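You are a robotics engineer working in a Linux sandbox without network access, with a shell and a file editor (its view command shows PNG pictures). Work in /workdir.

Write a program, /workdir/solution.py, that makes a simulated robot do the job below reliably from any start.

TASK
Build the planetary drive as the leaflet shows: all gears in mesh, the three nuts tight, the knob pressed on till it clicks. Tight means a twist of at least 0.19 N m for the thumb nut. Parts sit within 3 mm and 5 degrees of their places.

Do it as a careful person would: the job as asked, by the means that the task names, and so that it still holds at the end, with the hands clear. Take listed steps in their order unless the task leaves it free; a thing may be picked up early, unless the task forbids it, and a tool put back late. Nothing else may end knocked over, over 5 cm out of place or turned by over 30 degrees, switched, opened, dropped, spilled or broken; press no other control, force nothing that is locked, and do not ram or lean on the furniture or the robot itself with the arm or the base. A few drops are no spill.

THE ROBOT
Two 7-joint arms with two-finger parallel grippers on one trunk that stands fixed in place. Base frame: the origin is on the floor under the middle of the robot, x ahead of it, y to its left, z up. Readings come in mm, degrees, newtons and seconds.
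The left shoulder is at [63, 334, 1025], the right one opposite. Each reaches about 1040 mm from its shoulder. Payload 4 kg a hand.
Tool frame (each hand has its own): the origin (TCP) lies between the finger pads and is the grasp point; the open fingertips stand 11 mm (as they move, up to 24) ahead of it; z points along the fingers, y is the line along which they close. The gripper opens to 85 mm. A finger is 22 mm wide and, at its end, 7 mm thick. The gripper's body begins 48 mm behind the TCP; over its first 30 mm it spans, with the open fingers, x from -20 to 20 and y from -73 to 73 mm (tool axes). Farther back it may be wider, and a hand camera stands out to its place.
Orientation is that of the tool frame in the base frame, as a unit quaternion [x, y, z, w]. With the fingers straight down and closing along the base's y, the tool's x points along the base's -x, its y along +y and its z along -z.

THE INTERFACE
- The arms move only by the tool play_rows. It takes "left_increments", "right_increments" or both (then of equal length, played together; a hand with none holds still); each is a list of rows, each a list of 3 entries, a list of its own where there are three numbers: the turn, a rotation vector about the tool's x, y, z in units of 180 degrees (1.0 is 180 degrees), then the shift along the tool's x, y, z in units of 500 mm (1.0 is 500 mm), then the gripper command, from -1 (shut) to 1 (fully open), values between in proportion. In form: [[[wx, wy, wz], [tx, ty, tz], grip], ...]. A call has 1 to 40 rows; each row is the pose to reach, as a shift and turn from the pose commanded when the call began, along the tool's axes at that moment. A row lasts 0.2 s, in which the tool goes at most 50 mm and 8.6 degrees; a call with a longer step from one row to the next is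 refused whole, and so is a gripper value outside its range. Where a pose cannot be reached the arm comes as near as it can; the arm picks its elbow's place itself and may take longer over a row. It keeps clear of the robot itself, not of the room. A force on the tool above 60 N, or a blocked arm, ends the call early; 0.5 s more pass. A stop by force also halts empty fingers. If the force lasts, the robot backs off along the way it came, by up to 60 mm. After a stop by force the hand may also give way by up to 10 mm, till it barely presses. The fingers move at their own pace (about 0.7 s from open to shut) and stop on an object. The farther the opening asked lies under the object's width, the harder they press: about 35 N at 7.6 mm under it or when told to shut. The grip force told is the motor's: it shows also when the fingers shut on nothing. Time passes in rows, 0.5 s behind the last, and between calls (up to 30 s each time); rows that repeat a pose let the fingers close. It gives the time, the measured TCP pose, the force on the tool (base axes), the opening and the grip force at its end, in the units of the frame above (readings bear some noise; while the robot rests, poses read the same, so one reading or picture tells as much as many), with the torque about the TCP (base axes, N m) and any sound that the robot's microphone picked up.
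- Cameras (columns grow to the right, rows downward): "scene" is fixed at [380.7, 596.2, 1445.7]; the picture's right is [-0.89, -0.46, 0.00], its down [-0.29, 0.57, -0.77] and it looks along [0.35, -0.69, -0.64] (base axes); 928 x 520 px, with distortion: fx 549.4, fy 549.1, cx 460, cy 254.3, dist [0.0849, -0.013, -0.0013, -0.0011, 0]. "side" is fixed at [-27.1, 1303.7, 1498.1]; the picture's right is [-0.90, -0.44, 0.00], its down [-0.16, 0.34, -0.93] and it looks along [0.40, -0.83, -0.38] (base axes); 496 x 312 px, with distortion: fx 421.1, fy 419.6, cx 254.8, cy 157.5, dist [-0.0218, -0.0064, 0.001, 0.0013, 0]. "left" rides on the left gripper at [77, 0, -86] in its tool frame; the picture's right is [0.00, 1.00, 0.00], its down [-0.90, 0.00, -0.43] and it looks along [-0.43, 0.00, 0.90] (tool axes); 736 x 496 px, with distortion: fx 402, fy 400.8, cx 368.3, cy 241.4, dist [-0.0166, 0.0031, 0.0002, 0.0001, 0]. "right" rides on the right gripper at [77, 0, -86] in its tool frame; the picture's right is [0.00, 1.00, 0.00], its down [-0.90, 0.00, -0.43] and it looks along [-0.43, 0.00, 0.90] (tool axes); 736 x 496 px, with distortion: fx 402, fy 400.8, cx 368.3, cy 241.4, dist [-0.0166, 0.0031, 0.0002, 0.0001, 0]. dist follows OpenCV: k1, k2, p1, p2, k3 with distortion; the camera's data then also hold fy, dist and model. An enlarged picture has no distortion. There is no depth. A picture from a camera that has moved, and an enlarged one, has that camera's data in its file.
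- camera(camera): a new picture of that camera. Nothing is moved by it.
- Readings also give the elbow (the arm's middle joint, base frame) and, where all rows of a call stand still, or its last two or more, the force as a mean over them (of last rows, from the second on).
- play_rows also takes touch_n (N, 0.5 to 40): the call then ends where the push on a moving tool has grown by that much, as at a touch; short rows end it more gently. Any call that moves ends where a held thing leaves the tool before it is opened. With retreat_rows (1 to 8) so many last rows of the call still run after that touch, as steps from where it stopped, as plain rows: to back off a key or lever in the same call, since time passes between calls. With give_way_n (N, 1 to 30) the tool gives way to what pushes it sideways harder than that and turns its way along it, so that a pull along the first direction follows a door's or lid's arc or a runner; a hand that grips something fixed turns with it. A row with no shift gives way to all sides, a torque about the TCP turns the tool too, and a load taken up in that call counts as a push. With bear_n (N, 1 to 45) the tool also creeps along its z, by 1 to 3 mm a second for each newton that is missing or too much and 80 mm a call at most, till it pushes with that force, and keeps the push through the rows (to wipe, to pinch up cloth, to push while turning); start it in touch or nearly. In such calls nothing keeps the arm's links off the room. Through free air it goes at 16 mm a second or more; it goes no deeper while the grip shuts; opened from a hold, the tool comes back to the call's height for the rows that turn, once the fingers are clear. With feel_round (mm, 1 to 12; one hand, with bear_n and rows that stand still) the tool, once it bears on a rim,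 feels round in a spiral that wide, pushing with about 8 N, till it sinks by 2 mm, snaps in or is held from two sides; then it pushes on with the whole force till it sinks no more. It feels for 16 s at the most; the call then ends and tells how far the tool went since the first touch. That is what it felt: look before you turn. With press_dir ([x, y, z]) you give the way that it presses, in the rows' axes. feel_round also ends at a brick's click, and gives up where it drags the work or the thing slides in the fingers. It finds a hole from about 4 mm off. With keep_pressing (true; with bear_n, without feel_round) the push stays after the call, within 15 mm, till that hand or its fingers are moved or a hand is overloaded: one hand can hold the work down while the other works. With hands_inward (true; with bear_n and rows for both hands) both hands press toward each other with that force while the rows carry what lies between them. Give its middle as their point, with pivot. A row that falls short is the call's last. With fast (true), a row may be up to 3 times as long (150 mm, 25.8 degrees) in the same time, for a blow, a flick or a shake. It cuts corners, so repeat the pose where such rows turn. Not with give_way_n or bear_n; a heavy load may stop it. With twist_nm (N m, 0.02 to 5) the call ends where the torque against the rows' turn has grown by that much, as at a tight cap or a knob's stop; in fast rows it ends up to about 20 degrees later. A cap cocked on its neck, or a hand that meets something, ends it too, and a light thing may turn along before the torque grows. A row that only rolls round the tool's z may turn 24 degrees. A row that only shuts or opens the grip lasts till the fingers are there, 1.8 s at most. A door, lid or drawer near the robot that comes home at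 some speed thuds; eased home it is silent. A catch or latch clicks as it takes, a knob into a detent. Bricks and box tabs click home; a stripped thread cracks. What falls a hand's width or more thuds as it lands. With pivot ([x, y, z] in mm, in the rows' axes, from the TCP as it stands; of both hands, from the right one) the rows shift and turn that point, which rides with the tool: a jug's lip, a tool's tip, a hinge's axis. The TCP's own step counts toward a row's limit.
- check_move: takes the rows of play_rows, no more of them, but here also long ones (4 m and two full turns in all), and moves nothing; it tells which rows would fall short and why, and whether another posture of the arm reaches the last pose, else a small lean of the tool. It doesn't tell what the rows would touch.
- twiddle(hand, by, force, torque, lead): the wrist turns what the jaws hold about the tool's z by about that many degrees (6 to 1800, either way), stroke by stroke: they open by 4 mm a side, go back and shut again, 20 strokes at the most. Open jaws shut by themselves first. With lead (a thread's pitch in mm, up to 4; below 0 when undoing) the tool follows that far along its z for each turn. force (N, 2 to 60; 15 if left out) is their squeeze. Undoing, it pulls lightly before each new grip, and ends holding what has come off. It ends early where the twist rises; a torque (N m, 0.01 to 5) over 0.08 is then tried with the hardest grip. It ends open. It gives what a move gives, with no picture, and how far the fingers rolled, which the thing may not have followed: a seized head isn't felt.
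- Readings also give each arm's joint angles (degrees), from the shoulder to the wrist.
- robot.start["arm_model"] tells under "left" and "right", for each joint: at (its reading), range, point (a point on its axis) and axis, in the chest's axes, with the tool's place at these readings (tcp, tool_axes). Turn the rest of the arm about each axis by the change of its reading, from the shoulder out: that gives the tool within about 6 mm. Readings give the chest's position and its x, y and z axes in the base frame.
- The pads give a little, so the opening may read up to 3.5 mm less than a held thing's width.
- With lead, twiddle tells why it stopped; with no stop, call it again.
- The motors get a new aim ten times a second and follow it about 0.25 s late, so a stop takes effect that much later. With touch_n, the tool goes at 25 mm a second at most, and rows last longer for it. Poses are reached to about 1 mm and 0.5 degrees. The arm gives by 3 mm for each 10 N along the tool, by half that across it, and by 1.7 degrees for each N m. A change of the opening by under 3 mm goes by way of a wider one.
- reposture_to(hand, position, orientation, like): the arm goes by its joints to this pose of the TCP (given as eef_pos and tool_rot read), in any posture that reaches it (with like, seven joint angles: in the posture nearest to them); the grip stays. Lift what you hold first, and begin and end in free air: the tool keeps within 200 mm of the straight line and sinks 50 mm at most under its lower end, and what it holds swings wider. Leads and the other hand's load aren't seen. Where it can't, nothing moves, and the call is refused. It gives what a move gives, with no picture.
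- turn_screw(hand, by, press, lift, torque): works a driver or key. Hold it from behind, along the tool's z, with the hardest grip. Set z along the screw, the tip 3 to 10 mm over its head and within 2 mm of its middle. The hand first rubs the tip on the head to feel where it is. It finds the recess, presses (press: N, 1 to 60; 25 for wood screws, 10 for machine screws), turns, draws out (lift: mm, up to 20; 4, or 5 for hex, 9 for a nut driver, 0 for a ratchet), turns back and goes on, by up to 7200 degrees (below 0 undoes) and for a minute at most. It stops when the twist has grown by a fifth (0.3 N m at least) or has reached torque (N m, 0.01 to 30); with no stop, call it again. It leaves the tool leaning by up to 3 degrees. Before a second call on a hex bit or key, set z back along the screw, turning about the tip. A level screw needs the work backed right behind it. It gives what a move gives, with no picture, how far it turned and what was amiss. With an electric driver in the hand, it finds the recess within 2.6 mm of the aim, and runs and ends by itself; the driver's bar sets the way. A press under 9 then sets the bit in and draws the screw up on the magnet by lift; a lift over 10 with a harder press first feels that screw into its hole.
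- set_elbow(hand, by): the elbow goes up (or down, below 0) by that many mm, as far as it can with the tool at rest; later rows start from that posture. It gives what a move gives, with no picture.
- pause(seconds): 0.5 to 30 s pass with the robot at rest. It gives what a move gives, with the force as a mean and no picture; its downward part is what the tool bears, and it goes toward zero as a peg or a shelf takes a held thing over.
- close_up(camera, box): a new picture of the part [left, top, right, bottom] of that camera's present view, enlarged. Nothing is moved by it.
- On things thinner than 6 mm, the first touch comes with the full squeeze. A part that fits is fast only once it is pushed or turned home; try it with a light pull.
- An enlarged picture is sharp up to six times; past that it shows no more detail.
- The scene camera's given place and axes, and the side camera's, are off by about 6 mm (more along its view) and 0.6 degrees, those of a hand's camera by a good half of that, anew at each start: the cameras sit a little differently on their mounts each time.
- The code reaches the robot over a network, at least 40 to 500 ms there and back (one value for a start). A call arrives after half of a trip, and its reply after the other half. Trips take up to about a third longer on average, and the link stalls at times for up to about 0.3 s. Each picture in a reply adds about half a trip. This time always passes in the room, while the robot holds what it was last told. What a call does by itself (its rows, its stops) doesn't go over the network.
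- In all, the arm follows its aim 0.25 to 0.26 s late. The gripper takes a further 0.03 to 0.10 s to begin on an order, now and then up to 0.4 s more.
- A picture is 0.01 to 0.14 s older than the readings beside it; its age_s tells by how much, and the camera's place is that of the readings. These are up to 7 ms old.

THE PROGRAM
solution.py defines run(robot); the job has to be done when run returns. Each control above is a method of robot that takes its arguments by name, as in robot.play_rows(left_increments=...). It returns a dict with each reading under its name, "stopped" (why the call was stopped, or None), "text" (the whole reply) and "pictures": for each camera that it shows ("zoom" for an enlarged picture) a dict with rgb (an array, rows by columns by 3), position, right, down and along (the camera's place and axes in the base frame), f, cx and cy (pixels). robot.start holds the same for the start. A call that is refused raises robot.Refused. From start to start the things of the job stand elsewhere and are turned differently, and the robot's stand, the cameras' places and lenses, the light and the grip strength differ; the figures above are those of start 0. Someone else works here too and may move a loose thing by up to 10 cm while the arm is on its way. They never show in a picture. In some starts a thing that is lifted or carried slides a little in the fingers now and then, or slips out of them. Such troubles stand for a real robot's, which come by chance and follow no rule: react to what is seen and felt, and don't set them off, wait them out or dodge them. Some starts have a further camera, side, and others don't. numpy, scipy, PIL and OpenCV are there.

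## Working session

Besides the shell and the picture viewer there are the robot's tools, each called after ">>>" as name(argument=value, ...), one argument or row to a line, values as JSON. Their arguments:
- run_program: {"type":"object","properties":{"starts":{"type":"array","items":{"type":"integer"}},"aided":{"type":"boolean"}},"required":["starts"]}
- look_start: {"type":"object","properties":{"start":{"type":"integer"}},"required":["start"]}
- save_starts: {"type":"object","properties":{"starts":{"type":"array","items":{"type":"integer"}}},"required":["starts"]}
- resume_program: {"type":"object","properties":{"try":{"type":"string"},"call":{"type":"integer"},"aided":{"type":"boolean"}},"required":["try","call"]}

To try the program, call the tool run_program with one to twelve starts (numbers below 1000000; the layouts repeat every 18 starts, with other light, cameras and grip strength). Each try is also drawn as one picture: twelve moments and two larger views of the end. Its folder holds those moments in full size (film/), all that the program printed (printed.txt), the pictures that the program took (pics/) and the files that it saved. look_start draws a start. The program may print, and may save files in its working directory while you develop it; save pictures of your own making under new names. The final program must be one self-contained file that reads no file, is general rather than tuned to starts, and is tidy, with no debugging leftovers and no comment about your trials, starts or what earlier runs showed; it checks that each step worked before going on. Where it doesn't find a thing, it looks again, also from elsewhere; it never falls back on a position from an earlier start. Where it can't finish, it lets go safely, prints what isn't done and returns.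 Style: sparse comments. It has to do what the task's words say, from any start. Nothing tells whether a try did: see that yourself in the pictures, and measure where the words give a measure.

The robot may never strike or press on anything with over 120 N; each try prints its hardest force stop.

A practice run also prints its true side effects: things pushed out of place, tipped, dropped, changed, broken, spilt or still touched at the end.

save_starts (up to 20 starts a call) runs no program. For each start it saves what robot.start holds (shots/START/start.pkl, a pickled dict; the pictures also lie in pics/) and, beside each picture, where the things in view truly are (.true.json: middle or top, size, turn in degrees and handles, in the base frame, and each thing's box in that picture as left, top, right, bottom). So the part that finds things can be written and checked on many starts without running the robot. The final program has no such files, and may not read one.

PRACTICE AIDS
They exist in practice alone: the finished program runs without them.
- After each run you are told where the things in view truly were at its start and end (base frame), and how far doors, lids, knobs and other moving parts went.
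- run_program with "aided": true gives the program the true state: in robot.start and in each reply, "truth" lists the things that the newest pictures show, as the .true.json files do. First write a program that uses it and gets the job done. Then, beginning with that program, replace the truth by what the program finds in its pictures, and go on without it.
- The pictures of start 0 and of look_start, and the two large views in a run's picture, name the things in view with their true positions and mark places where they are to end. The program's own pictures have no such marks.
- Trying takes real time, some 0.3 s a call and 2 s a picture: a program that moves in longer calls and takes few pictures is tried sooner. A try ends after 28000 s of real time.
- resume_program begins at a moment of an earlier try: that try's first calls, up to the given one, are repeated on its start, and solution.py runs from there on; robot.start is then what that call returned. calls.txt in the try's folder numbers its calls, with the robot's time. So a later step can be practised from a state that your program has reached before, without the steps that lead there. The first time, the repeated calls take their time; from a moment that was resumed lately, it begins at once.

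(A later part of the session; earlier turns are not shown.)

```bash
cd /workdir && cat src/d_room.py src/e_arm.py
```

```text
# ---------------------------------------------------------------- obstacles

def signed(*gaps):
    """Distance to a solid, from the gaps to its faces."""
    return np.sqrt(sum(np.maximum(g, 0) ** 2 for g in gaps)) + np.minimum(np.maximum.reduce(gaps), 0)


@dataclass(eq=False)
class Box:
    pose: Pose
    low: tuple
    high: tuple

    def distance(self, points):
        local = self.pose.local(points)
        return signed(*np.moveaxis(np.maximum(self.low - local, local - self.high), -1, 0))


@dataclass(eq=False)
class Balls:
    centres: np.ndarray
    radii: np.ndarray

    def distance(self, points):
        return np.minimum.reduce([norm(points - c) - r for c, r in zip(self.centres, self.radii)])


@dataclass(eq=False)
class Part:
    shape: Shape
    pose: Pose
    mounted: bool = False

    @property
    def middle(self):
        return self.pose.at(self.shape.height / 2)

    def distance(self, points):
        local = self.pose.local(points)
        pieces = [(local, self.shape)] + [(local - stud, self.shape.trio) for stud in STUDS if self.shape.trio]
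        gaps = []
        for p, shape in pieces:
            r, z = np.hypot(p[..., 0], p[..., 1]), p[..., 2]
            for bore, outer, bottom, top in shape.solids:
                gaps.append(signed(np.maximum(bore - r, r - outer) if bore > 20 else r - outer,
                                   np.maximum(bottom - z, z - top)))
        return np.minimum.reduce(gaps)


def clearance(obstacles, centres, radii=0):
    """The least gap between the obstacles and the balls along the last but one axis of centres."""
    gaps = np.full(centres.shape[:-2], 100.)
    flat = centres.reshape(-1, 3)
    middle = (flat.min(0) + flat.max(0)) / 2
    spread = norm(flat - middle).max() + np.max(radii)
    for obstacle in obstacles:
        if obstacle.distance(middle) < spread + 100:
            gaps = np.minimum(gaps, (obstacle.distance(centres) - radii).min(-1))
    return gaps


def fingertip(opening):
    """How far the fingertips stand ahead of the TCP."""
    return np.sqrt(57.15 ** 2 - (opening / 2 - 5.6) ** 2) - 32.8


def hand_balls(opening):
    """Rows of (x, y, z, radius) that cover the hand in the tool frame, with more margin far from the tips."""
    y, tip = opening / 2, fingertip(opening)
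    half = [(x, y + dy, tip - 0.3, 0.3) for x in (-10.7, 0, 10.7) for dy in (0.3, 6.7)]
    half += [(x, y + 3.5, tip - dz, 3.7) for x in (-7.5, 0, 7.5) for dz in (3.7, 11, 19, 28)]
    half += [(0, y + 7, tip - dz, 7.5) for dz in (12, 22, 32)]
    half += [(x, y + dy, tip - dz, 11) for x in (-7, 7) for dy, dz in ((8, 44), (23, 50))]
    half += [(0, 42 + y / 2, -45 - y / 3, 19), (0, 56 + y / 5, -64 - y / 3, 19), (0, 16, -68, 27)]
    half += [(-42, 7, -93, 19), (-42, 7, -108, 19), (81, 12, -98, 23), (62, 32, -151, 22), (62, 11, -151, 22)]
    whole = [(0, 0, -115, 46), (0, 0, -160, 46), (0, 0, -210, 48), (0, 0, -260, 56), (0, 0, -310, 64)]
    return np.array(half + [(x, -y, z, r) for x, y, z, r in half] + whole)


def part_balls(shape, pose):
    """Rows of (x, y, z, radius) along the rims of a part."""
    rims = [r * toward(np.linspace(0, 360, int(6 + r / 2), endpoint=False)) + z * Z
            for _, r, bottom, top in shape.solids for z in (bottom, top)]
    return np.pad(pose.world(np.vstack(rims)), ((0, 0), (0, 1)))


def behind_fingers(tool, opening):
    """A test of which points the fingers hide from an eye."""
    y, tip = opening / 2, fingertip(opening)
    blocks = [((-12.5, y - 0.5, tip - 40), (12.5, y + 14, tip + 2)), ((-22, y - 2, -100), (22, y + 36, tip - 35)),
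              ((-22, y + 10, -100), (22, 80, tip - 55)), ((-22, -1, -100), (22, 45, -46))]

    def hidden(eye, points):
        hit = np.zeros(np.shape(points)[:-1], bool)
        for mirror in ([1, 1, 1], [1, -1, 1]):
            start = tool.local(eye) * mirror
            pace = 1 / (tool.local(points) * mirror - start + 1e-9)
            for low, high in blocks:
                a, b = (low - start) * pace, (high - start) * pace
                enter, leave = np.minimum(a, b).max(-1), np.maximum(a, b).min(-1)
                hit |= (enter < leave) & (enter < 1) & (leave > 0)
        return hit
    return hidden


# ---------------------------------------------------------------- an arm

LENS = Pose(np.array([76.8, 0, -86]), turn(-25.57 * Y) @ turn(90 * Z))
UPPER_ARM, FOREARM, HAND = 421, 314.4, 309.5
SWIVELS = np.array([-50., -30, -12, 5, 20, 35, 52, 70])
ROW_SHIFT, ROW_TURN = 40, 7.5


def stance(bearing, lean):
    """Tool axes with the camera's side at bearing and the fingers leant from straight down toward that side."""
    bearing, lean = np.broadcast_arrays(bearing, lean)
    return turn(bearing[..., None] * Z) @ turn(-lean[..., None] * Y) @ turn(180 * X)


def line(start, end, shift=ROW_SHIFT, spin=ROW_TURN):
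    """Evenly spaced poses from start (left out) to end."""
    way = rotvec(end.R @ start.R.T)
    n = int(max(norm(end.p - start.p) / shift, norm(way) / spin)) + 1
    return [Pose(start.p + t * (end.p - start.p), turn(t * way) @ start.R) for t in np.arange(1, n + 1) / n]


def through(poses, **pace):
    return [pose for a, b in zip(poses, poses[1:]) for pose in line(a, b, **pace)]


def spread(balls, p, R):
    """The balls' centres for a stack of tool poses."""
    return p[:, None] + balls[:, :3] @ R.transpose(0, 2, 1)


class Arm:
    def __init__(self, robot, side, room):
        self.robot, self.side, self.room = robot, side, room
        model = robot.start["arm_model"][side]
        chest = Pose(np.array(robot.start["chest position"]), np.array(robot.start["chest axes"]).T)
        self.rest, self.limits = np.array(model["at"]), np.array(model["range"]).T
        self.points, self.axes = chest.world(model["point"]), unit(model["axis"]) @ chest.R.T
        self.tool = chest @ Pose(np.array(model["tcp"]), np.array(model["tool_axes"]).T)
        self.shoulder = np.r_[self.points[0, :2], self.points[1, 2]]
        self.upright, _, axes = self.chain(np.zeros(7))
        self.signs = np.sign(axes.sum(1))
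        self.other = self.load = self.hold = None
        self.mount, self.offsets, self.opening = Pose(np.zeros(3)), [], 85
        self.read(robot.start)
        self.first_view = self.develop(robot.start["pictures"][side])

    # ------------ kinematics

    def chain(self, q):
        """The tool's pose and the joints' points and axes at joint angles q."""
        frame, points, axes = Pose(np.zeros(3)), [], []
        for point, axis, R in zip(self.points, self.axes, turn(self.axes * (q - self.rest)[:, None])):
            points.append(frame.world(point))
            axes.append(frame.R @ axis)
            frame = frame @ Pose(point - R @ point, R)
        return frame @ self.tool, np.array(points), np.array(axes)

    def solve(self, q, goal):
        """The joint angles for goal that the least motion from q leads to, or None."""
        for _ in range(8):
            tool, points, axes = self.chain(q)
            error = np.r_[(goal.p - tool.p) / 1000, np.radians(rotvec(goal.R @ tool.R.T))]
            if norm(error) < 5e-4:
                return q if (q > self.limits[0] + 4).all() and (q < self.limits[1] - 3).all() else None
            J = np.c_[np.cross(axes, tool.p - points) / 1000, axes].T
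            q = q + np.degrees(J.T @ np.linalg.solve(J @ J.T + 1e-5 * np.eye(6), error))
        return None

    def follow(self, q, path):
        """The joint angles along a path of rows, or None where the arm could not follow it."""
        track = [q]
        for pose in path:
            q = self.solve(q, pose)
            if q is None or abs(q - track[-1]).max() > 20:
                return None
            track.append(q)
        return track

    def strain(self, q):
        """How near a posture is to a joint's end or a singularity."""
        spare = np.minimum(q - self.limits[0], self.limits[1] - q)
        return ((np.maximum(1 - spare / [30, 20, 30, 22, 40, 15, 40], 0) ** 2).sum(-1) * 4
                + np.maximum(1 - abs(q[..., 5]) / 28, 0) ** 2 * 5 + np.maximum(1 - abs(q[..., 1]) / 15, 0) * 2
                + np.where(spare.min(-1) < 6, np.inf, 0))

    def postures(self, p, R):
        """Rough joint angles for a stack of tool poses and each place of the elbow, and what each costs."""
        wrist = (p - HAND * R[:, :, 2])[:, None]
        span, along = norm(wrist - self.shoulder)[..., None], unit(wrist - self.shoulder)
        out = np.clip((UPPER_ARM ** 2 - FOREARM ** 2 + span ** 2) / (2 * span), 0, UPPER_ARM)
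        up = unit(Z - along * along[..., 2:])
        swivel = np.radians(SWIVELS)[:, None]
        elbow = self.shoulder + out * along + np.sqrt(UPPER_ARM ** 2 - out ** 2) * (
            up * np.cos(swivel) + np.cross(up, along) * np.sin(swivel))
        frame, q = np.tile(np.eye(3), elbow.shape[:2] + (1, 1)), []
        for link in (elbow - self.shoulder, wrist - elbow, R[:, None, :, 2], (R @ self.upright.R[0])[:, None]):
            v = (link[..., None, :] @ frame)[..., 0, :]
            q += [heading(v), angle_between(v, Z)]
            bend = Rotation.from_euler("ZY", np.stack(q[-2:], -1).reshape(-1, 2), degrees=True)
            frame = frame @ bend.as_matrix().reshape(frame.shape)
        q = np.stack(q[:7], -1) * self.signs
        q = np.concatenate([q, wrap(q * [1, 1, 1, 1, 1, -1, 1] + [0, 0, 0, 0, 180, 0, 180])], 1)
        gap = clearance(self.room.fixtures, np.stack([elbow, (elbow + wrist) / 2], 2), np.array([70, 55]))
        cost = np.where(gap < 15, np.inf, np.maximum(1 - gap / 70, 0)) + ((SWIVELS - 18) / 55) ** 2
        return q, self.strain(q) + np.c_[cost, cost + 1]

    def effort(self, p, R, opening, obstacles, margin):
        """What each of a stack of tool poses costs; infinite where it is out of reach or in something."""
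        cost = self.postures(p, R)[1].min(1)
        able = np.isfinite(cost)
        if able.any():
            balls = hand_balls(opening)
            gap = clearance(obstacles, spread(balls, p[able], R[able]), balls[:, 3])
            cost[able] += np.where(gap < margin, np.inf, np.exp((margin - gap) / (1 + margin)))
        return cost

    def links(self, points):
        """Balls that cover the upper arm and forearm."""
        shoulder, elbow, wrist = points[[1, 3, 5]]
        centres = np.vstack([np.linspace(shoulder, elbow, 6)[2:], np.linspace(elbow, wrist, 5)[1:]])
        return Balls(centres, np.array([58, 58, 62, 70, 60, 54, 54, 60]))

    def body(self):
        limb = self.links(self.chain(self.q)[1])
        hand = self.tcp.world([[0, 0, -230], [15, 0, -130], [0, 0, -35]])
        return Balls(np.vstack([limb.centres, hand]), np.r_[limb.radii, 55, 85, 75] + 25)

    def obstacles(self, *ignored):
        parts = [part for part in self.room.parts if part is not self.load and part not in ignored]
        return self.room.fixtures + parts + [self.other.body()]

    def gaps(self, track, obstacles, opening=None, loaded=True):
        """The arm's clearance at each posture of a track."""
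        balls = hand_balls(opening or self.width)
        if self.load and loaded:
            balls = np.vstack([balls, part_balls(self.load.shape, self.hold)])
        tools, joints, _ = zip(*map(self.chain, track))
        limbs = [self.links(points) for points in joints]
        hands = np.array([tool.world(balls[:, :3]) for tool in tools])
        return np.minimum(clearance(obstacles, hands, balls[:, 3]),
                          clearance(obstacles, np.array([limb.centres for limb in limbs]), limbs[0].radii))

    # ------------ readings and pictures

    def read(self, reply):
        self.reply = reply
        self.reading = np.array(reply[self.side + "_eef_pos"])
        offset = np.mean(self.offsets, 0) if self.offsets else 0
        self.tcp = Pose(self.reading + offset, Rotation.from_quat(reply[self.side + "_tool_rot"]).as_matrix())
        self.q = np.array(reply[self.side + "_joint angles"])
        self.width = reply[self.side + "_gripper_width"]
        self.force = np.array(reply.get(self.side + "_mean force") or reply[self.side + "_wrist_force"])
        self.moment = np.array(reply[self.side + "_moment"])
        return reply

    def develop(self, picture):
        """Makes a view of a hand picture; its camera's place tells the tool's pose best."""
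        view = View(picture, self.mount)
        self.tcp = view.given @ LENS.inv()
        self.offsets.append(self.tcp.p - self.reading)
        view.hidden = behind_fingers(self.tcp, self.width)
        return view

    def picture(self):
        return self.develop(self.robot.camera(camera=self.side)["pictures"][self.side])

    def close_up(self, point, radius):
        lens = self.first_view
        point = lens.pose.world((self.tcp @ LENS @ self.mount).local(point))
        reply = self.robot.close_up(camera=self.side, box=lens.box(point, radius))
        return self.develop(reply["pictures"]["zoom"])

    # ------------ motion

    def play(self, path, start=None, openings=None, **options):
        """Plays poses as rows, reckoned from start: the pose that the arm was last told."""
        start = start or self.tcp
        openings = [self.opening] * len(path) if openings is None else list(openings)
        for i in range(0, len(path), 40):
            steps = [start.inv() @ pose for pose in path[i:i + 40]]
            rows = [[(rotvec(step.R) / 180).tolist(), (step.p / 500).tolist(), float(np.clip(w / 42.5 - 1, -1, 1))]
                    for step, w in zip(steps, openings[i:])]
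            self.read(self.robot.play_rows(**{self.side + "_increments": rows}, **options))
            start, self.opening = start @ steps[-1], openings[i + len(rows) - 1]
            if self.reply["stopped"] or "out of reach" in self.reply["text"]:
                return False
        return True

    def move(self, *poses, opening=None, **pace):
        """Goes straight through the poses in free air and lets the arm settle."""
        self.opening = self.opening if opening is None else opening
        path = through([self.tcp, *poses], **pace)
        if not self.play(path + path[-1:]):
            raise Trouble(f"the {self.side} arm was stopped: {self.reply['stopped'] or 'out of reach'}")

    def grip(self, *openings):
        self.play([self.tcp] * len(openings), openings=openings)

    def reposture(self, q):
        goal = self.chain(q)[0]
        self.read(self.robot.reposture_to(hand=self.side, position=(goal.p - np.mean(self.offsets, 0)).tolist(),
                                          orientation=Rotation.from_matrix(goal.R).as_quat().tolist(),
                                          like=q.tolist()))
        if self.reply["stopped"]:
            raise Trouble(f"the {self.side} arm was stopped: {self.reply['stopped']}")

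    def routes(self, goal, onward):
        """Ways to goal that keep clear and leave a posture fit for the onward poses: (poses, posture, poses)."""
        obstacles = self.obstacles()
        sequel = through([goal, *onward])

        def clear(track, margin):
            if track is None:
                return False
            gaps = self.gaps(track, obstacles)
            ramp = 2. * np.arange(len(gaps))
            return (gaps >= np.minimum(margin, np.minimum(gaps[0] + ramp, gaps[-1] + ramp[::-1]) - 4)).all()

        def fit_for_sequel(q):
            track = self.follow(q, sequel)
            limbs = [self.links(self.chain(q)[1]) for q in track or ()]
            return bool(limbs) and all(clearance(obstacles, limb.centres, limb.radii) > 8 for limb in limbs)

        rough, costs = (a[0] for a in self.postures(goal.p[None], goal.R[None]))
        top = max(self.tcp.p[2], goal.p[2])
        detours = [[]] + [[pose + (top + rise - pose.p[2]) * Z for pose in (self.tcp, goal)]
                          for rise in (0, 25, 60, 120)]
        for detour in detours:
            track = self.follow(self.q, through([self.tcp, *detour, goal], shift=15, spin=5))
            if track and self.strain(track[-1]) < costs.min() + 1.5 and clear(track, 12) and fit_for_sequel(track[-1]):
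                yield [*detour, goal], None, []
        costs = costs + abs(rough - self.q).max(1) / 150
        ends = [self.solve(rough[i], goal) for i in np.argsort(costs)[:8] if np.isfinite(costs[i])]
        ends = [q for q in ends if q is not None and fit_for_sequel(q)]
        detours += [[pose + (top + rise - pose.p[2]) * Z + back * unit((self.room.open_air - pose.p) * [1, 1, 0])
                     for pose in (self.tcp, goal)] for rise, back in ((60, 70), (120, 150))]
        for end, detour in product(ends, detours):
            out = self.follow(self.q, through([self.tcp, *detour[:1]], shift=15))
            back = self.follow(end, through([goal, *detour[1:]], shift=15))
            if out and back:
                middle = np.linspace(out[-1], back[-1], int(abs(back[-1] - out[-1]).max() / 2) + 2)
                if clear(out + list(middle) + back[::-1], 20):
                    yield detour[:1], back[-1], [goal] * len(detour[1:])

    def go(self, goal, onward=(), **pace):
        """Travels to goal round the obstacles. False if no way is found."""
        for before, posture, after in self.routes(goal, onward):
            if before:
                self.move(*before, **pace)
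            if posture is not None:
                try:
                    self.reposture(posture)
                except self.robot.Refused:
                    continue
            if after:
                self.move(*after, **pace)
            return True
        return False

    def viewpoints(self, point, distances, sideways=(-24, -12, 0, 12, 24)):
        """Tool poses from which the camera sees point, with their costs and the camera's places."""
        turns, leans, across, distance = np.array(list(product(
            range(-180, 180, 30), (-15, 0, 12, 25, 38, 50), sideways, distances)), float).T
        R = stance(heading(point - self.shoulder) + turns, leans)
        sight = unit(np.c_[np.tan(np.radians(across)), np.full(len(R), -0.12), np.ones(len(R))]) @ LENS.R.T
        eyes = point - distance[:, None] * (R @ sight[..., None])[..., 0]
        p = eyes - R @ LENS.p
        obstacles = self.obstacles()
        cost = self.effort(p, R, 85, obstacles, 15)
        q, costs = self.postures(p, R)
        able = np.isfinite(cost)
        cost[able] += (costs + abs(q - self.q).max(-1) / 60).min(1)[able] - costs.min(1)[able]
        lines = point + unit(eyes - point)[:, None] * np.arange(40, 160, 12)[:, None]
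        blocked = clearance([o for o in obstacles if o.distance(point) > 5], lines) < 10
        return p, R, cost + 5 * blocked + (distance / distances[0] - 1) * 2, eyes

    def go_to_best(self, p, R, cost, why):
        for i in np.argsort(cost)[:12]:
            if np.isfinite(cost[i]) and self.go(Pose(p[i], R[i])):
                return
        raise Trouble(f"the {self.side} arm finds no way to {why}")

    def look(self, point, radius, earlier=(), slant=20):
        """A close view of point, from another side than the earlier views."""
        near = max(175, 2.4 * radius)
        p, R, cost, eyes = self.viewpoints(point, (near, 1.3 * near, 1.7 * near))
        cost += ((angle_between(eyes - point, Z) - slant) / 18) ** 2
        for view in earlier:
            cost += (np.maximum(42 - angle_between(eyes - point, view.pose.p - point), 0) / 8) ** 2
        self.go_to_best(p, R, cost, "a viewpoint")
        return self.close_up(point, radius)

    def calibrate(self, point):
        """Finds how the camera sits on its mount, from views of point with the hand turned many ways."""
        views, used = [], []
        for _ in range(9):
            p, R, cost, eyes = self.viewpoints(point, (300, 380), sideways=(-15, 0, 15))
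            cost = cost / 2 + (np.maximum(angle_between(eyes - point, Z) - 30, 0) / 12) ** 2
            for other in used:
                cost += 4 * np.exp(-(norm(rotvec(R @ other.T)) / 50) ** 2)
                cost += 2 * np.exp(-(angle_between(R[:, :, 2], other[:, 2]) / 25) ** 2)
            self.go_to_best(p, R, cost, "a viewpoint")
            views.append(self.picture())
            used.append(self.tcp.R)
            if len(views) >= 6:
                self.mount, doubt, cloud = solve_mount(views)
                if doubt < 0.25:
                    break
        for view in views + [self.first_view]:
            view.pose = view.given @ self.mount
        return views, cloud

    def park(self):
        """Draws the hand back beside its shoulder, out of the other arm's way."""
        bearings, reach, turns = np.array(list(product(range(-60, 150, 15), (330, 400), range(-180, 180, 30))), float).T
        p = self.shoulder + reach[:, None] * toward(bearings) + (self.room.level + 270 - self.shoulder[2]) * Z
        R = stance(bearings + turns, 0)
        outward = self.room.bench.R[:, 1] * (1 if self.side == "left" else -1)
        cost = self.effort(p, R, 85, self.obstacles(), 25) + norm(rotvec(R @ self.tcp.R.T)) / 120
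        self.go_to_best(p, R, cost + abs((p - self.shoulder) @ outward - 170) / 60, "its resting place")
```

```bash
cd /workdir && cat src/f_survey.py src/g_grasp.py dev/e4lib.py dev/e4.py dev/common.py dev/truth.py
```

```text
# ---------------------------------------------------------------- the bench and what lies on it

def chroma(view, blur=1.5):
    """Log ratios red/green and blue/green, which shadows leave alone, and the log brightness."""
    logs = np.log(cv2.GaussianBlur(view.rgb.astype(np.float32), (0, 0), blur) + 3)
    return np.dstack([logs[..., 0] - logs[..., 1], logs[..., 2] - logs[..., 1], logs[..., 1]])


def bench_colour(colours):
    """The bench's colour among samples of chroma: the bluest that is common."""
    counts, *edges = np.histogram2d(colours[:, 0], colours[:, 1], 60, [[-0.6, 0.6]] * 2)
    counts = cv2.GaussianBlur(counts, (0, 0), 1)
    peaks = np.argwhere((counts == cv2.dilate(counts, np.ones((5, 5)))) & (counts >= 0.08 * counts.max()))
    peak = peaks[(peaks[:, 1] - peaks[:, 0]).argmax()]
    return np.median(colours[norm(colours[:, :2] - edges[0][peak] - 0.01) < 0.07], 0)


def disc(radius):
    return cv2.getStructuringElement(cv2.MORPH_ELLIPSE, (2 * int(radius) + 1,) * 2)


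def opened(mask, radius):
    return cv2.morphologyEx(mask.astype(np.uint8), cv2.MORPH_OPEN, disc(radius)) > 0


def grown(mask, radius):
    return cv2.dilate(mask.astype(np.uint8), disc(radius)) > 0


def blobs(mask, least=1):
    """The connected patches of a mask, the largest first."""
    _, labels, stats, _ = cv2.connectedComponentsWithStats(mask.astype(np.uint8))
    return [labels == i + 1 for i in np.argsort(-stats[1:, 4]) if stats[i + 1, 4] >= least]


def grid(frame, low, high, cell):
    u, v = np.meshgrid(*(np.arange(a, b, cell) for a, b in zip(low, high)), indexing="ij")
    return frame.world(np.dstack([u, v, np.zeros_like(u)]))


class Room:
    """The bench's frame has its origin at the front right corner, x toward the back wall and y to the left."""

    def __init__(self):
        self.parts, self.furniture = [], []

    @property
    def level(self):
        return self.bench.p[2]

    @property
    def open_air(self):
        return self.bench.world([0, 450, 250])

    @property
    def fixtures(self):
        far = 3000
        return [Box(self.bench, (-10, -far, -far), (far, far, 0)), Box(self.bench, (-far,) * 3, (far, 0, far)),
                Box(self.bench, (self.depth, -far, -far), (far,) * 3),
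                Box(Pose(np.zeros(3)), (-100, -420, 0), (130, 420, 900))] + self.furniture

    def sketch(self, view):
        """A first idea of the bench, from a fixed camera; the ring's size gives its height."""
        colours = chroma(view)
        reds = blobs(opened(colours[..., 0] - np.median(colours[..., 0]) > 0.75, 1), 300)
        if not reds:
            raise Trouble("the ring gear is not in sight")
        crisp = reds[0] & (chroma(view, 0.7)[..., 0] > np.median(colours[reds[0], 0]) - 0.35)
        rim = view.on_level(np.argwhere(crisp)[:, ::-1], 0)
        width = np.ptp(rim @ unit(np.cross(Z, rim.mean(0) - view.pose.p)))
        ring = view.pose.p + (rim.mean(0) - view.pose.p) * 2 * RING.radius / width - 18 * Z
        cells = grid(Pose(ring), (-900, -900), (900, 900), 4)
        seen, plan = view.sees(cells), sample(colours, view.project(cells))
        close = seen & (norm(cells - ring) < 300)
        plan -= bench_colour(plan[close])
        blue = opened(seen & (norm(plan[..., :2]) < 0.09) & (plan[..., 2] > -0.7), 1)
        joined = blobs(grown(blue | (seen & (plan[..., 1] < -0.4) & (plan[..., 2] > -0.7)), 1))
        top = max(joined, key=lambda patch: np.sum(patch & close)) & blue
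        soft = cv2.GaussianBlur(top.astype(np.float32), (0, 0), 3)
        slope = (np.gradient(soft, axis=0) + 1j * np.gradient(soft, axis=1))[~grown(~seen, 8)]
        votes = [np.sum(abs(slope) * np.exp(-(wrap(np.angle(slope, True) - a, 90) / 3) ** 2)) for a in range(90)]
        R = turn((heading(ring) + wrap(np.argmax(votes) - heading(ring), 90)) * Z)
        spots = cells[top] @ R
        _, row, counts = np.unique(spots[:, 0] // 16, return_inverse=True, return_counts=True)
        low, high = np.percentile(spots[counts[row] > 0.08 * counts.max()], [0.4, 99.6], axis=0)
        self.bench, self.depth = Pose(R @ low, R), high[0] - low[0]
        slope = self.bench @ Pose(0.55 * self.depth * X, turn(-55 * Y))
        self.furniture = [Box(self.bench, (0, 0, 0), (self.depth, 3000, 110)), Box(slope, (0, 0, -500), (500, 3000, 0))]
        return ring


# ---------------------------------------------------------------- grasps

@dataclass
class Grasp:
    arm: Arm
    tool: Pose      # in the part's frame
    width: float
    opening: float
    cost: float


def stack(poses):
    return np.array([pose.p for pose in poses]), np.array([pose.R for pose in poses])


def side_grips(shape, band, lean, floor):
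    """Places (out, up) for the fingertips' middle that put a band between pads leant by lean, and their costs."""
    _, bottom, top = band
    out, up = np.array(list(product(np.arange(-9, 10, 1.5), np.arange(bottom - 6, top + 6, 1.)))).T
    sin, cos = np.sin(np.radians(lean)), np.cos(np.radians(lean))
    along = np.linspace(bottom, top, 20) - up[:, None]
    x, z = along * sin - out[:, None] * cos, -along * cos - out[:, None] * sin
    held = np.clip(np.minimum(10.5 - abs(x), -z) / 3, 0, 1).mean(1)
    good = (held * (top - bottom) > 4) & (up - 11 * abs(sin) >= floor)
    cost = 5 * (1 - held) ** 2 + (x.mean(1) / 16) ** 2 + (z.mean(1) / 60) ** 2
    return out[good], up[good], cost[good]


def grip_families(part, mounting):
    """Yields (tool axes, fingertip places, their costs, width, family) in the part's frame."""
    shape, up = part.shape, part.pose.R[2]
    for band in shape.bands[:1] if mounting else shape.bands:
        floor = max([top for _, r, _, top in shape.solids if r > band[0] + 2 and top <= band[1] + 1], default=0)
        if shape is RING:
            bearings = np.arange(0, 360, 2 * shape.period) + 90
        elif shape.teeth and band[0] > 20:
            bearings = np.arange(0, 360, shape.period / 2) + 90
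        else:
            bearings = np.arange(0, 360, 15) + heading(up)
        for lean in range(0, 50, 8) if mounting else range(-176, 184, 8):
            out, rise, cost = side_grips(shape, band, lean, floor + 2.5 if mounting else -np.inf)
            for bearing, R, rim in zip(np.tile(bearings, 2), stance(np.tile(bearings, 2), lean),
                                       np.repeat([-67.6, 67.6] if shape is RING else [0], len(bearings))):
                if len(cost) and R[:, 2] @ up < -0.35:
                    tips = out[:, None] * toward(bearing) + rise[:, None] * Z + rim * R[:, 1]
                    yield R, tips, cost, 2 * band[0], (lean, rim)
    if not mounting and abs(up[2]) < 0.5 and shape.height < 25:
        flat = unit(up * [1, 1, 0])
        for lean, side in product(range(-60, 61, 10), (-1, 1)):
            z = turn(lean * Z) @ -flat
            deep, off = np.array(list(product((2.5, 4, 6), (-6, -3, 0, 3, 6)))).T
            R = np.array([np.cross(side * Z, z), side * Z, z]).T
            tips = shape.height / 2 * Z + deep[:, None] * z + off[:, None] * R[:, 0]
            yield R, tips, 2 + 2 / deep + (off / 12) ** 2, shape.height, ("ends", lean)


def find_grasps(arm, part, mounting):
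    """The best few grasps of each family that the arm can make without touching anything else."""
    obstacles, options = arm.obstacles(part), []
    near = [o for o in obstacles if o.distance(part.middle) < part.shape.radius + 40]
    for R, tips, cost, width, family in grip_families(part, mounting):
        for play in (5, 2.5):
            corners = np.array(list(product((-11, 11), np.outer((-1, 1), (width / 2, width / 2 + play + 7)).flat, [0])))
            gap = clearance(near, part.pose.world(tips[:, None] + corners @ R.T))
            total = np.where(gap < 1.2, np.inf, cost + 1.5 * np.exp(1.2 - gap)) + (5 - play) / 3
            best = total.argmin()
            if np.isfinite(total[best]):
                tool = Pose(tips[best] - fingertip(width) * R[:, 2], R)
                options.append((family, Grasp(arm, tool, width, width + 2 * play, total[best])))
    for opening in {grasp.opening for _, grasp in options}:
        batch = [grasp for _, grasp in options if grasp.opening == opening]
        p, R = stack([part.pose @ grasp.tool for grasp in batch])
        costs = (arm.effort(p, R, opening, obstacles, 0.8) + arm.effort(p + 50 * Z, R, opening, obstacles, 1)) / 2
        for grasp, cost in zip(batch, costs):
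            grasp.cost += cost
    families = {}
    for family, grasp in sorted(options, key=lambda option: option[1].cost):
        if np.isfinite(grasp.cost):
            families.setdefault(family, []).append(grasp)
    return [grasp for family in families.values() for grasp in family[:4]]


def ways_to_put(arm, tool, opening, places):
    """Tool poses that put a part held by tool at each of the places, and their costs."""
    p, R = stack([place @ tool for place in places])
    obstacles = arm.obstacles()
    return p, R, (arm.effort(p, R, opening, obstacles, 0.8) + arm.postures(p + 50 * Z, R)[1].min(1)) / 2


import pickle,time
np.set_printoptions(precision=2,suppress=True,linewidth=200)
def extra(o): return [l for l in o['text'].split('\n') if not l.startswith(('t:','left_','right_','chest','right joints','left joints'))]
def loc(shape,p,views):
    r=[fit(shape,Pose(np.array(p,float),turn(Z*a)),views,free=UPRIGHT) for a in (np.arange(0,shape.period,4 if shape.teeth else 5) if shape.period else [0])]
    return max(r,key=lambda x:x[1])
def setup(robot):
    room=Room(); ring=room.sketch(View(robot.start['pictures']['scene']))
    arms=[Arm(robot,s,room) for s in('left','right')]; arms[0].other,arms[1].other=arms[1],arms[0]
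    arms[1].park()
    for arm in arms:
        views,cloud=arm.calibrate(room.bench.world([270,440+(90 if arm.side=='left' else -30),30]))
        print(arm.side,arm.mount.p,rotvec(arm.mount.R),np.mean(arm.offsets,0))
        if arm.side=='left': arm.park()
    room.bench=Pose(np.r_[room.bench.p[:2],741.2],room.bench.R)
    room.furniture=[Box(room.bench@Pose(325*X,turn(-55*Y)),(0,190,-500),(500,650,0)),Box(room.bench@Pose(300*X,turn(-55*Y)),(0,850,-500),(500,1650,0))]
    shapes={s.name:s for s in(BASE,BUSH,PLANET,SUN,RING,COVER,NUT,KNOB)}
    for t in robot.start['truth']:
        if 'board' in t['name']: room.furniture.append(Box(Pose(np.array(t['centre'])+1.2*Z,turn(t['yaw']*Z)),(-130,-110,-4),(130,110,4)))
        if t['name'] in shapes: room.parts.append(Part(shapes[t['name']],Pose(np.r_[t['centre'][:2],t['foot_top_z'][0]+1.2+57*(t['name']=='drive base')])))
    return room,arms
def measure(arm,part):
    V=[];s=part.shape
    for k in range(3 if s is BASE else 2): V.append(arm.look(part.middle,min(s.radius,50 if s is BASE else 75)+12,V,slant=35 if s is BASE else 22))
    part.pose,sc=loc(s,part.pose.p,V); print('located',arm.side,s.name,part.pose.p,round(part.pose.yaw,1),round(sc,2))
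def put(arm,part,seat,above,press=4):
    s=part.shape
    places=[seat@Pose(np.zeros(3),turn(a*Z)) for a in np.arange(0,359.9,s.period or 15)]
    t=time.time(); G=find_grasps(arm,part,True)
    for g in G: g.cost+=ways_to_put(arm,g.tool,g.width+7,places)[2].min()+((angle_between(g.tool.axis,-Z)-20)/20)**2
    g=min(G,key=lambda g:g.cost); T=part.pose@g.tool
    print('grasp',len(G),round(g.cost,2),round(angle_between(g.tool.axis,-Z)),round(heading(T.R[:,0])),g.tool.p,round(time.time()-t,1))
    arm.opening=g.opening; arm.room.parts.remove(part)
    assert arm.go(T+45*Z,[T]); arm.move(T+20*Z); arm.move(T,shift=8); print(' at',arm.tcp.p-T.p)
    arm.grip(g.width+3,g.width-1,0,0); print(' width',arm.width,arm.reply[arm.side+'_finger_force'],arm.force)
    arm.load=part; arm.hold=arm.tcp.inv()@part.pose; arm.room.parts.append(part)
    arm.move(arm.tcp+40*Z,shift=15)
    def inhand():
        v=arm.close_up((arm.tcp@arm.hold).at(s.height/2),min(s.radius,70)+8); g0=arm.tcp@arm.hold
        P,sc=fit(s,g0,[v]); print(' inhand',g0.local(P.p)@g0.R.T@arm.tcp.R,rotvec(P.R@g0.R.T)@arm.tcp.R,round(sc,2),'y',round(arm.tcp.local(P.at(s.height/2))[1],2)); arm.hold=arm.tcp.inv()@P; return P
    inhand()
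    p,R,c=ways_to_put(arm,arm.hold.inv(),g.width+7,places); i=(c+norm(rotvec(R@arm.tcp.R.T))/200).argmin(); place=places[i]; T=Pose(p[i],R[i])
    assert arm.go(T+(above+12)*Z,[T])
    inhand(); arm.move(place@arm.hold.inv()+(above+3)*Z)
    for k in range(3):
        P=inhand(); e=P.p-place.p; print(' err',e,round(P.tilt,2),round(wrap(P.yaw-place.yaw),2))
        if norm(e[:2])<.3: break
        arm.move(place@arm.hold.inv()+(above+3)*Z)
    if s in(NUT,KNOB): return g
    T=place@arm.hold.inv(); arm.play(line(arm.tcp,T+-2*Z,shift=2.5),touch_n=press)
    print(' down',arm.tcp.p-T.p,arm.force,arm.moment,extra(arm.reply))
    arm.grip(g.width-4,g.width+1,g.width+7); arm.load=None; part.pose=place; part.mounted=True
    arm.move(arm.tcp+50*Z,shift=15)
    v=arm.close_up(part.middle,min(s.radius,70)+10); P,sc=fit(s,place,[v],free=UPRIGHT); print(' seated',P.p-place.p,round(wrap(P.yaw-place.yaw),1),round(sc,2),arm.reply['t'])
    if s.teeth: part.pose=Pose(place.p,P.R)
def dump(room,arms,name):
    f=lambda P:[P.p.round(3).tolist(),rotvec(P.R).round(3).tolist()]
    open(name,'w').write('STATE='+repr(dict(t=arms[1].reply['t'],bench=f(room.bench),depth=float(room.depth),furn=[(f(b.pose),np.array(b.low).tolist(),np.array(b.high).tolist()) for b in room.furniture],parts=[(p.shape.name,f(p.pose),p.mounted) for p in room.parts],arms=[(f(a.mount),np.mean(a.offsets,0).tolist()) for a in arms]))+'\n')
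def restore(robot):
    g=lambda a:Pose(np.array(a[0]),turn(a[1])); shapes={s.name:s for s in(BASE,BUSH,PLANET,SUN,RING,COVER,NUT,KNOB)}
    room=Room(); room.bench=g(STATE['bench']); room.depth=STATE['depth']; room.furniture=[Box(g(a),np.array(l),np.array(h)) for a,l,h in STATE['furn']]; room.parts=[Part(shapes[n],g(a),m) for n,a,m in STATE['parts']]
    st=dict(robot.pause(seconds=.5)); st['arm_model']=robot.start.get('arm_model') or MODEL; st['pictures']={h:robot.camera(camera=h)['pictures'][h] for h in('left','right')}; robot.start=st
    arms=[Arm(robot,s,room) for s in('left','right')]; arms[0].other,arms[1].other=arms[1],arms[0]
    for a,(m,o) in zip(arms,STATE['arms']): a.mount=g(m); a.offsets=[np.array(o)]*20
    return room,arms
def run(robot):
    room,arms=setup(robot); L,Rt=arms
    get=lambda s:[p for p in room.parts if p.shape is s]
    base=get(BASE)[0]; measure(Rt,base); B=base.pose
    for part,stud in zip(get(BUSH),STUDS): measure(Rt,part); put(Rt,part,B@Pose(stud),30)
    Rt.park(); measure(L,base); B2=base.pose
    for part,stud in zip(get(PLANET),STUDS): measure(L,part); put(L,part,B2@Pose(stud),30)
    L.park(); part=get(SUN)[0]; measure(Rt,part); put(Rt,part,B,30); Rt.park()
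    part=get(RING)[0]; measure(L,part); put(L,part,B2@Pose(np.zeros(3),turn(Z*180/42)),43); L.park(); base.pose=B
    part=get(COVER)[0]; measure(Rt,part); put(Rt,part,B+16*Z,28)
    dump(room,arms,'state.py')
import glob,json,pickle,os,sys,time
exec(''.join(open(f).read() for f in sorted(glob.glob('/workdir/src/*.py'))))
np.set_printoptions(precision=2,suppress=True,linewidth=190)
def loadpic(f):
    c=json.load(open(f[:-3]+'json')); c['rgb']=cv2.imread(f)[...,::-1]; return c
def mnt(x): return Pose(np.array(x[:3],float),turn(x[3:]))
def draw(view,items,w=600,gamma=.6):
    im=(255*(view.rgb[...,::-1]/255)**gamma).astype('u1').copy()
    for shape,pose in items:
        P=pose.world(outline(shape,pose.local(view.pose.p))[0]); P=P[view.sees(P)]
        for u in view.project(P): cv2.circle(im,tuple(int(x*16) for x in u),20,(0,255,0),-1,cv2.LINE_AA,4)
    return cv2.resize(im,(w,int(w*im.shape[0]/im.shape[1])),interpolation=cv2.INTER_AREA)
def sheet(ims,cols,out='/workdir/tmp/a.png'):
    rows=[];w=max(i.shape[1] for i in ims)
    for k in range(0,len(ims),cols):
        r=ims[k:k+cols]; h=max(i.shape[0] for i in r)
        rows.append(np.hstack([cv2.copyMakeBorder(i,0,h-i.shape[0],0,w-i.shape[1],0) for i in r]+[np.zeros((h,w,3),'u1')]*(cols-len(r))))
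    cv2.imwrite(out,np.vstack(rows))
def dims(shape,pose,views,reach=.4):
    f=[match_edges(shape,pose,v,reach) for v in views]
    P,N,W,S,L=(np.concatenate(c) for c in zip(*f)); P=pose.local(P); N=N@pose.R; out=[]
    for l in np.unique(L):
        k=L==l; p=P[k].copy()
        if l>=100: p-=STUDS[norm(p[:,None,:2]-STUDS[:,:2]).argmin(1)]
        J=np.c_[np.sum(unit(p*[1,1,0])*N[k],1),N[k][:,2]]; x=np.zeros(2)
        if shape.teeth and len(shape.rims)+2*len(shape.walls)<=l:
            J[:,0]=np.sum(np.cross(Z,unit(p*[1,1,0]))*N[k],1)*np.sign(wrap(heading(p),shape.period))
        for s in (.5,.3,.15,.1,.1):
            w=S[k]/(1+((W[k]-J@x)/s)**2); x=np.linalg.solve(J.T*w@J+.05*np.eye(2),J.T*w@W[k])
        out.append(f'[{l}: r{norm(p[:,:2]).mean():.1f}{x[0]:+.2f} z{p[:,2].mean():.1f}{x[1]:+.2f} q{w.mean():.1f}]')
    return ' '.join(out)
def truth_of(s):
    T={}
    for f in glob.glob(f'/workdir/shots/{s%18}/pics/*.true.json'):
        for t in json.load(open(f))['things']: T[(t['name'],tuple(t['centre']))]=t
    return list(T.values())
```

```bash
cd /workdir && ls runs/006_start15 runs/006_start15/film && cat runs/006_start15/printed.txt | head -120 && cat runs/006_start15/state.py && tail -5 runs/006_start15/calls.txt
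```

```text
runs/006_start15:
calls.txt
film
film.png
pics
printed.txt
solution.py
state.py

runs/006_start15/film:
00_0s.png
01_39s.png
02_59s.png
03_95s.png
04_126s.png
05_148s.png
06_185s.png
07_217s.png
08_274s.png
09_340s.png
10_404s.png
11_487s.png
left [ 4.82 -0.56 -7.42] [-0.04 -0.06 -0.41] [-0.1   0.17  1.07]
right [-0.72  1.39 -3.92] [-0.07 -0.01 -0.23] [0.03 0.02 0.66]
located right drive base [735.98 -73.61 798.99] 1.2 0.59
located right brass bush [629.6    7.   741.55] -0.0 0.82
grasp 28 1.23 16 150 [-0.69  0.4  29.39] 0.2
 at [-0.42  0.44  0.55]
 width 13.7 33.6 [ 0.31  0.07 -0.16]
 inhand [-0.34  0.19  2.16] [-0.2   2.81 -0.06] 0.89 y 0.1
 inhand [ 0.04 -0.02 -0.08] [ 0.15 -0.    0.03] 0.9 y 0.1
 inhand [-0.04  0.02  0.06] [-0.13  0.01 -0.03] 0.9 y 0.1
 err [-0.18 -0.23 32.77] 0.3 -0.21
 down [ 0.36  0.73 26.42] [-0.1 -1.2  0.7] [-0.01 -0.02  0.  ] ["stopped in row 5 (right hand): the force on the tool changed by as much as was asked; the commanded pose now lies on the row's line, as far along as the tool got"]
 seated [0.73 0.18 1.12] 0.0 0.79 153.7
located right brass bush [ 575.37 -137.4   741.69] -0.0 0.77
grasp 28 1.2 16 45 [ 0.56  0.56 29.39] 0.3
 at [ 1.38  0.3  -0.86]
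 width 13.9 33.8 [-0.17 -0.06 -0.18]
 inhand [-1.27  1.09  2.01] [-0.12  2.78 -0.05] 0.89 y 0.11
 inhand [ 0.14 -0.01 -0.16] [ 0.1  -0.06  0.02] 0.89 y 0.12
 inhand [-0.03 -0.    0.04] [0. 0. 0.] 0.88 y 0.11
 err [ 0.36 -0.78 32.99] 0.31 0.11
 inhand [-0.01 -0.    0.01] [ 0.09 -0.03  0.02] 0.89 y 0.12
 err [-0.14  0.72 32.68] 0.35 0.1
 inhand [-0.02 -0.    0.04] [ 0.05 -0.    0.01] 0.88 y 0.13
 err [-0.46 -0.62 33.15] 0.41 -0.41
 down [-0.69 -0.3  -1.01] [ 0.1 -0.3  0.9] [ 0.01  0.   -0.02] []
 seated [0.3  0.25 1.44] -0.0 0.84 188.8
located right brass bush [705.72  36.18 742.14] -0.0 0.71
grasp 22 1.26 24 -45 [-1.69  1.69 29.23] 0.3
 at [ 0.01  0.26 -0.35]
 width 12.4 29.9 [-0.19 -0.06  0.11]
 inhand [-2.12 -0.08  3.01] [-0.21  2.52 -0.12] 0.85 y 0.1
 inhand [-0.09  0.    0.11] [0.05 0.03 0.02] 0.88 y 0.11
 inhand [ 0.07 -0.01 -0.1 ] [ 0.04 -0.03  0.01] 0.87 y 0.11
 err [-0.   -0.86 32.36] 0.31 0.03
 inhand [ 0.01  0.   -0.02] [ 0.   -0.02 -0.  ] 0.88 y 0.11
 err [-0.48  0.5  33.2 ] 0.44 0.04
 inhand [-0.11 -0.    0.16] [0.01 0.07 0.  ] 0.88 y 0.11
 err [-0.64  0.07 32.57] 0.28 0.0
 down [-0.19  0.29 24.08] [-1.8 -0.2 -0.1] [0.   0.06 0.04] ["stopped in row 6 (right hand): the force on the tool changed by as much as was asked; the commanded pose now lies on the row's line, as far along as the tool got"]
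 seated [-0.08 -0.27  0.59] -0.0 0.83 223.1
located left drive base [735.91 -73.66 797.85] 1.0 0.49
located left planet gear [728.71 269.28 748.89] 18.6 0.62
grasp 28 1.43 24 -107 [ 0.6   0.83 27.14] 0.2
 at [-0.38  0.87 -1.13]
 width 49.7 34.1 [-0.05 -0.06 -0.03]
 inhand [ 0.97  0.22 -0.99] [ 0.09 -0.67  0.33] 0.63 y -0.38
 inhand [-0.09  0.01  0.06] [ 0.06 -0.05 -0.07] 0.67 y -0.37
 inhand [-0.04  0.02  0.07] [-0.05  0.17 -0.06] 0.67 y -0.36
 err [ 0.02  0.89 31.88] 0.26 -0.01
 inhand [ 0.03 -0.01 -0.05] [0.06 0.   0.06] 0.68 y -0.36
 err [-0.66  0.11 32.98] 0.24 -0.05
 inhand [0. 0. 0.] [-0.04 -0.01 -0.01] 0.68 y -0.36
 err [-0.65  0.1  33.08] 0.27 -0.05
 down [-0.54 -0.8   2.32] [-0.7  0.1 -0.3] [ 0.02  0.   -0.01] ["stopped in row 15 (left hand): the force on the tool changed by as much as was asked; the commanded pose now lies on the row's line, as far along as the tool got"]
 seated [-0.36 -0.63  3.  ] -0.2 0.66 278.3
located left planet gear [535.53  44.18 741.49] -0.6 0.64
grasp 28 1.2 16 -163 [-1.64 -0.53 26.14] 0.2
 at [-0.74 -0.33 -0.33]
 width 49.7 34.2 [-0.07 -0.1   0.2 ]
 inhand [ 0.79 -0.58 -0.29] [-0.1  -0.57  0.67] 0.67 y 0.06
 inhand [-0.05 -0.    0.03] [-0.03 -0.08 -0.02] 0.67 y 0.05
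 inhand [ 0.   -0.    0.01] [0.01 0.04 0.01] 0.68 y 0.05
 err [-0.57 -0.3  32.75] 0.22 -0.23
 inhand [ 0.01 -0.    0.  ] [0.03 0.03 0.03] 0.67 y 0.05
 err [-0.05 -1.14 33.55] 0.23 0.25
 inhand [-0.    0.01  0.01] [-0.05  0.04 -0.04] 0.68 y 0.05
 err [-0.07  0.53 31.47] 0.43 -0.23
 down [0.74 0.12 1.97] [-0.1  1.2  0.7] [ 0.02 -0.01 -0.01] ["stopped in row 15 (left hand): the force on the tool changed by as much as was asked; the commanded pose now lies on the row's line, as far along as the tool got"]
 seated [ 0.77 -0.3   2.65] -0.1 0.63 314.6
located left planet gear [559.85 284.76 741.21] -5.6 0.62
grasp 28 1.41 16 24 [ 1.49  0.86 26.14] 0.2
 at [-0.37  0.58  0.14]
 width 49.6 32.2 [-0.05 -0.22  0.15]
 inhand [-0.04 -0.73 -0.65] [-0.16 -1.   -0.15] 0.67 y 0.04
 inhand [ 0.05 -0.04 -0.05] [ 0.3  -0.04  0.17] 0.68 y 0.04
 inhand [ 0.    0.01 -0.03] [ 0.   -0.03  0.01] 0.67 y 0.05
 err [-0.35 -0.13 32.63] 0.33 -0.07
 inhand [-0.   -0.    0.01] [-0.    0.   -0.01] 0.67 y 0.05
 err [ 0.66 -0.51 32.38] 0.27 -0.09
 inhand [-0. -0.  0.] [-0.02 -0.07  0.01] 0.67 y 0.05
 err [-0.15  0.32 33.11] 0.02 0.29
 down [ 0.18 -0.73  2.13] [-0.3 -0.1 -0.7] [0.   0.   0.03] ["stopped in row 15 (left hand): the force on the tool changed by as much as was asked; the commanded pose now lies on the row's line, as far along as the tool got"]
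 seated [ 0.61 -0.97  2.83] -0.2 0.6 355.5
located right sun gear [ 561.49 -267.7   740.55] 19.2 0.61
grasp 28 0.52 24 -101 [ 1.2   2.08 44.24] 0.2
 at [-0.83 -1.   -0.6 ]
 width 10.5 33.6 [-0.06 -0.1   0.23]
 inhand [ 0.56  0.69 -0.28] [-0.31  0.02 -0.46] 0.72 y 0.06
 inhand [ 0.49 -0.33 -0.92] [ 1.05 -0.38  0.68] 0.7 y 0.19
 inhand [-0.03 -0.04  0.  ] [0.03 0.02 0.03] 0.7 y 0.17
 err [ 0.81  0.65 32.81] 0.12 -0.01
 inhand [-0.   -0.   -0.04] [ 0.01 -0.09  0.03] 0.71 y 0.17
 err [-0.01  0.88 31.75] 0.14 -0.04
 inhand [-0.01 -0.02  0.06] [ 0.02  0.09 -0.  ] 0.7 y 0.17
 err [ 0.37 -0.2  33.  ] 0.14 -0.02
 down [-0.25  0.81 16.16] [0.5 0.3 0.6] [ 0.02  0.02 -0.02] ["stopped in row 9 (right hand): the force on the tool changed by as much as was asked; the commanded pose now lies on the row's line, as far along as the tool got"]
 seated [-0.2  -0.3   2.65] -0.4 0.77 399.2
located left ring gear [734.71 138.12 748.94] 4.3 0.76
grasp 56 1.5 16 -146 [-34.49  58.14  29.37] 0.5
 at [0.24 0.46 1.08]
 width 15.3 35.0 [0.05 0.08 0.37]
 inhand [ 0.94 -0.08  0.01] [-0.   -0.18  0.55] 0.84 y -67.83
 inhand [ 0.11  0.09 -0.18] [ 0.1  -0.06  0.24] 0.8 y -67.72
 inhand [ 0.02 -0.01  0.11] [-0.01  0.07  0.01] 0.81 y -67.73
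 err [ 0.62  0.   46.26] 0.05 0.02
 inhand [ 0.    0.03 -0.05] [-0.03 -0.06 -0.03] 0.82 y -67.71
 err [-0.22  0.15 45.88] 0.09 0.02
 down [-1.1  -0.54  0.99] [-0.4  0.5  1.2] [ 0.03  0.04 -0.03] ["stopped in row 20 (left hand): the force on the tool changed by as much as was asked; the commanded pose now lies on the row's line, as far along as the tool got"]
 seated [-1.13 -0.53  1.26] 0.3 0.69 444.8
located right gear cover [ 720.45 -400.18  749.82] 105.3 0.73
grasp 28 1.21 24 -45 [ 2.    1.15 33.33] 0.1
 at [-0.41 -0.1   0.85]
 width 22.2 33.8 [-0.09 -0.02 -0.01]
 inhand [-0.01  0.29 -0.8 ] [ 0.12 -0.57 -0.06] 0.91 y 0.12
 inhand [-0.04  0.02  0.11] [-0.14  0.18 -0.04] 0.92 y 0.13
 inhand [-0.03  0.01 -0.02] [0.03 0.06 0.02] 0.91 y 0.14
 err [-0.09 -0.29 31.36] 0.31 -0.05
 inhand [ 0.01 -0.   -0.  ] [-0.01 -0.05 -0.01] 0.92 y 0.14
 err [-0.32 -0.27 30.75] 0.3 -0.04
STATE={'t': 486.7, 'bench': [[516.335, -492.2, 741.2], [0.0, 0.0, 0.0]], 'depth': 531.9999999999999, 'furn': [([[841.335, -492.2, 741.2], [0.0, -55.0, 0.0]], [0, 190, -500], [500, 650, 0]), ([[816.335, -492.2, 741.2], [0.0, -55.0, 0.0]], [0, 850, -500], [500, 1650, 0]), ([[707.0, 185.0, 745.2], [0.0, 0.0, -90.0]], [-130, -110, -4], [130, 110, 4])], 'parts': [('drive base', [[735.984, -73.611, 798.992], [0.0, 0.0, 1.164]], False), ('thumb nut', [[618.0, -122.0, 741.2], [0.0, 0.0, 0.0]], False), ('thumb nut', [[557.0, -180.0, 741.2], [0.0, 0.0, 0.0]], False), ('thumb nut', [[740.0, -257.0, 749.2], [0.0, 0.0, 0.0]], False), ('hand knob', [[571.0, -68.0, 741.2], [0.0, 0.0, 0.0]], False), ('brass bush', [[776.475, -72.789, 798.992], [-0.0, -0.0, -103.836]], True), ('brass bush', [[715.025, -38.956, 798.992], [0.0, 0.0, 1.164]], True), ('brass bush', [[716.45, -109.089, 798.992], [0.0, 0.0, 1.164]], True), ('planet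 gear', [[776.398, -72.928, 797.846], [0.0, 0.0, 72.881]], True), ('planet gear', [[715.022, -38.961, 797.846], [0.0, 0.0, 72.898]], True), ('planet gear', [[716.294, -109.098, 797.846], [0.0, 0.0, -71.134]], True), ('sun gear', [[735.984, -73.611, 798.992], [0.0, 0.0, 60.783]], True), ('ring gear', [[735.905, -73.662, 797.846], [0.0, 0.0, 48.436]], True), ('gear cover', [[735.984, -73.611, 814.992], [0.0, 0.0, 121.164]], True)], 'arms': [([[4.822, -0.559, -7.417], [-0.04, -0.063, -0.414]], [-0.2554098364737537, -0.08262052217532277, 0.998584588004538]), ([[-0.721, 1.395, -3.922], [-0.067, -0.006, -0.226]], [0.10671784971256433, 0.0359906660664015, 0.688605545113172])]}
247 478.9 s play_rows
248 482.8 s play_rows
249 484.8 s play_rows
250 486.7 s play_rows
251 487.1 s close_up
```

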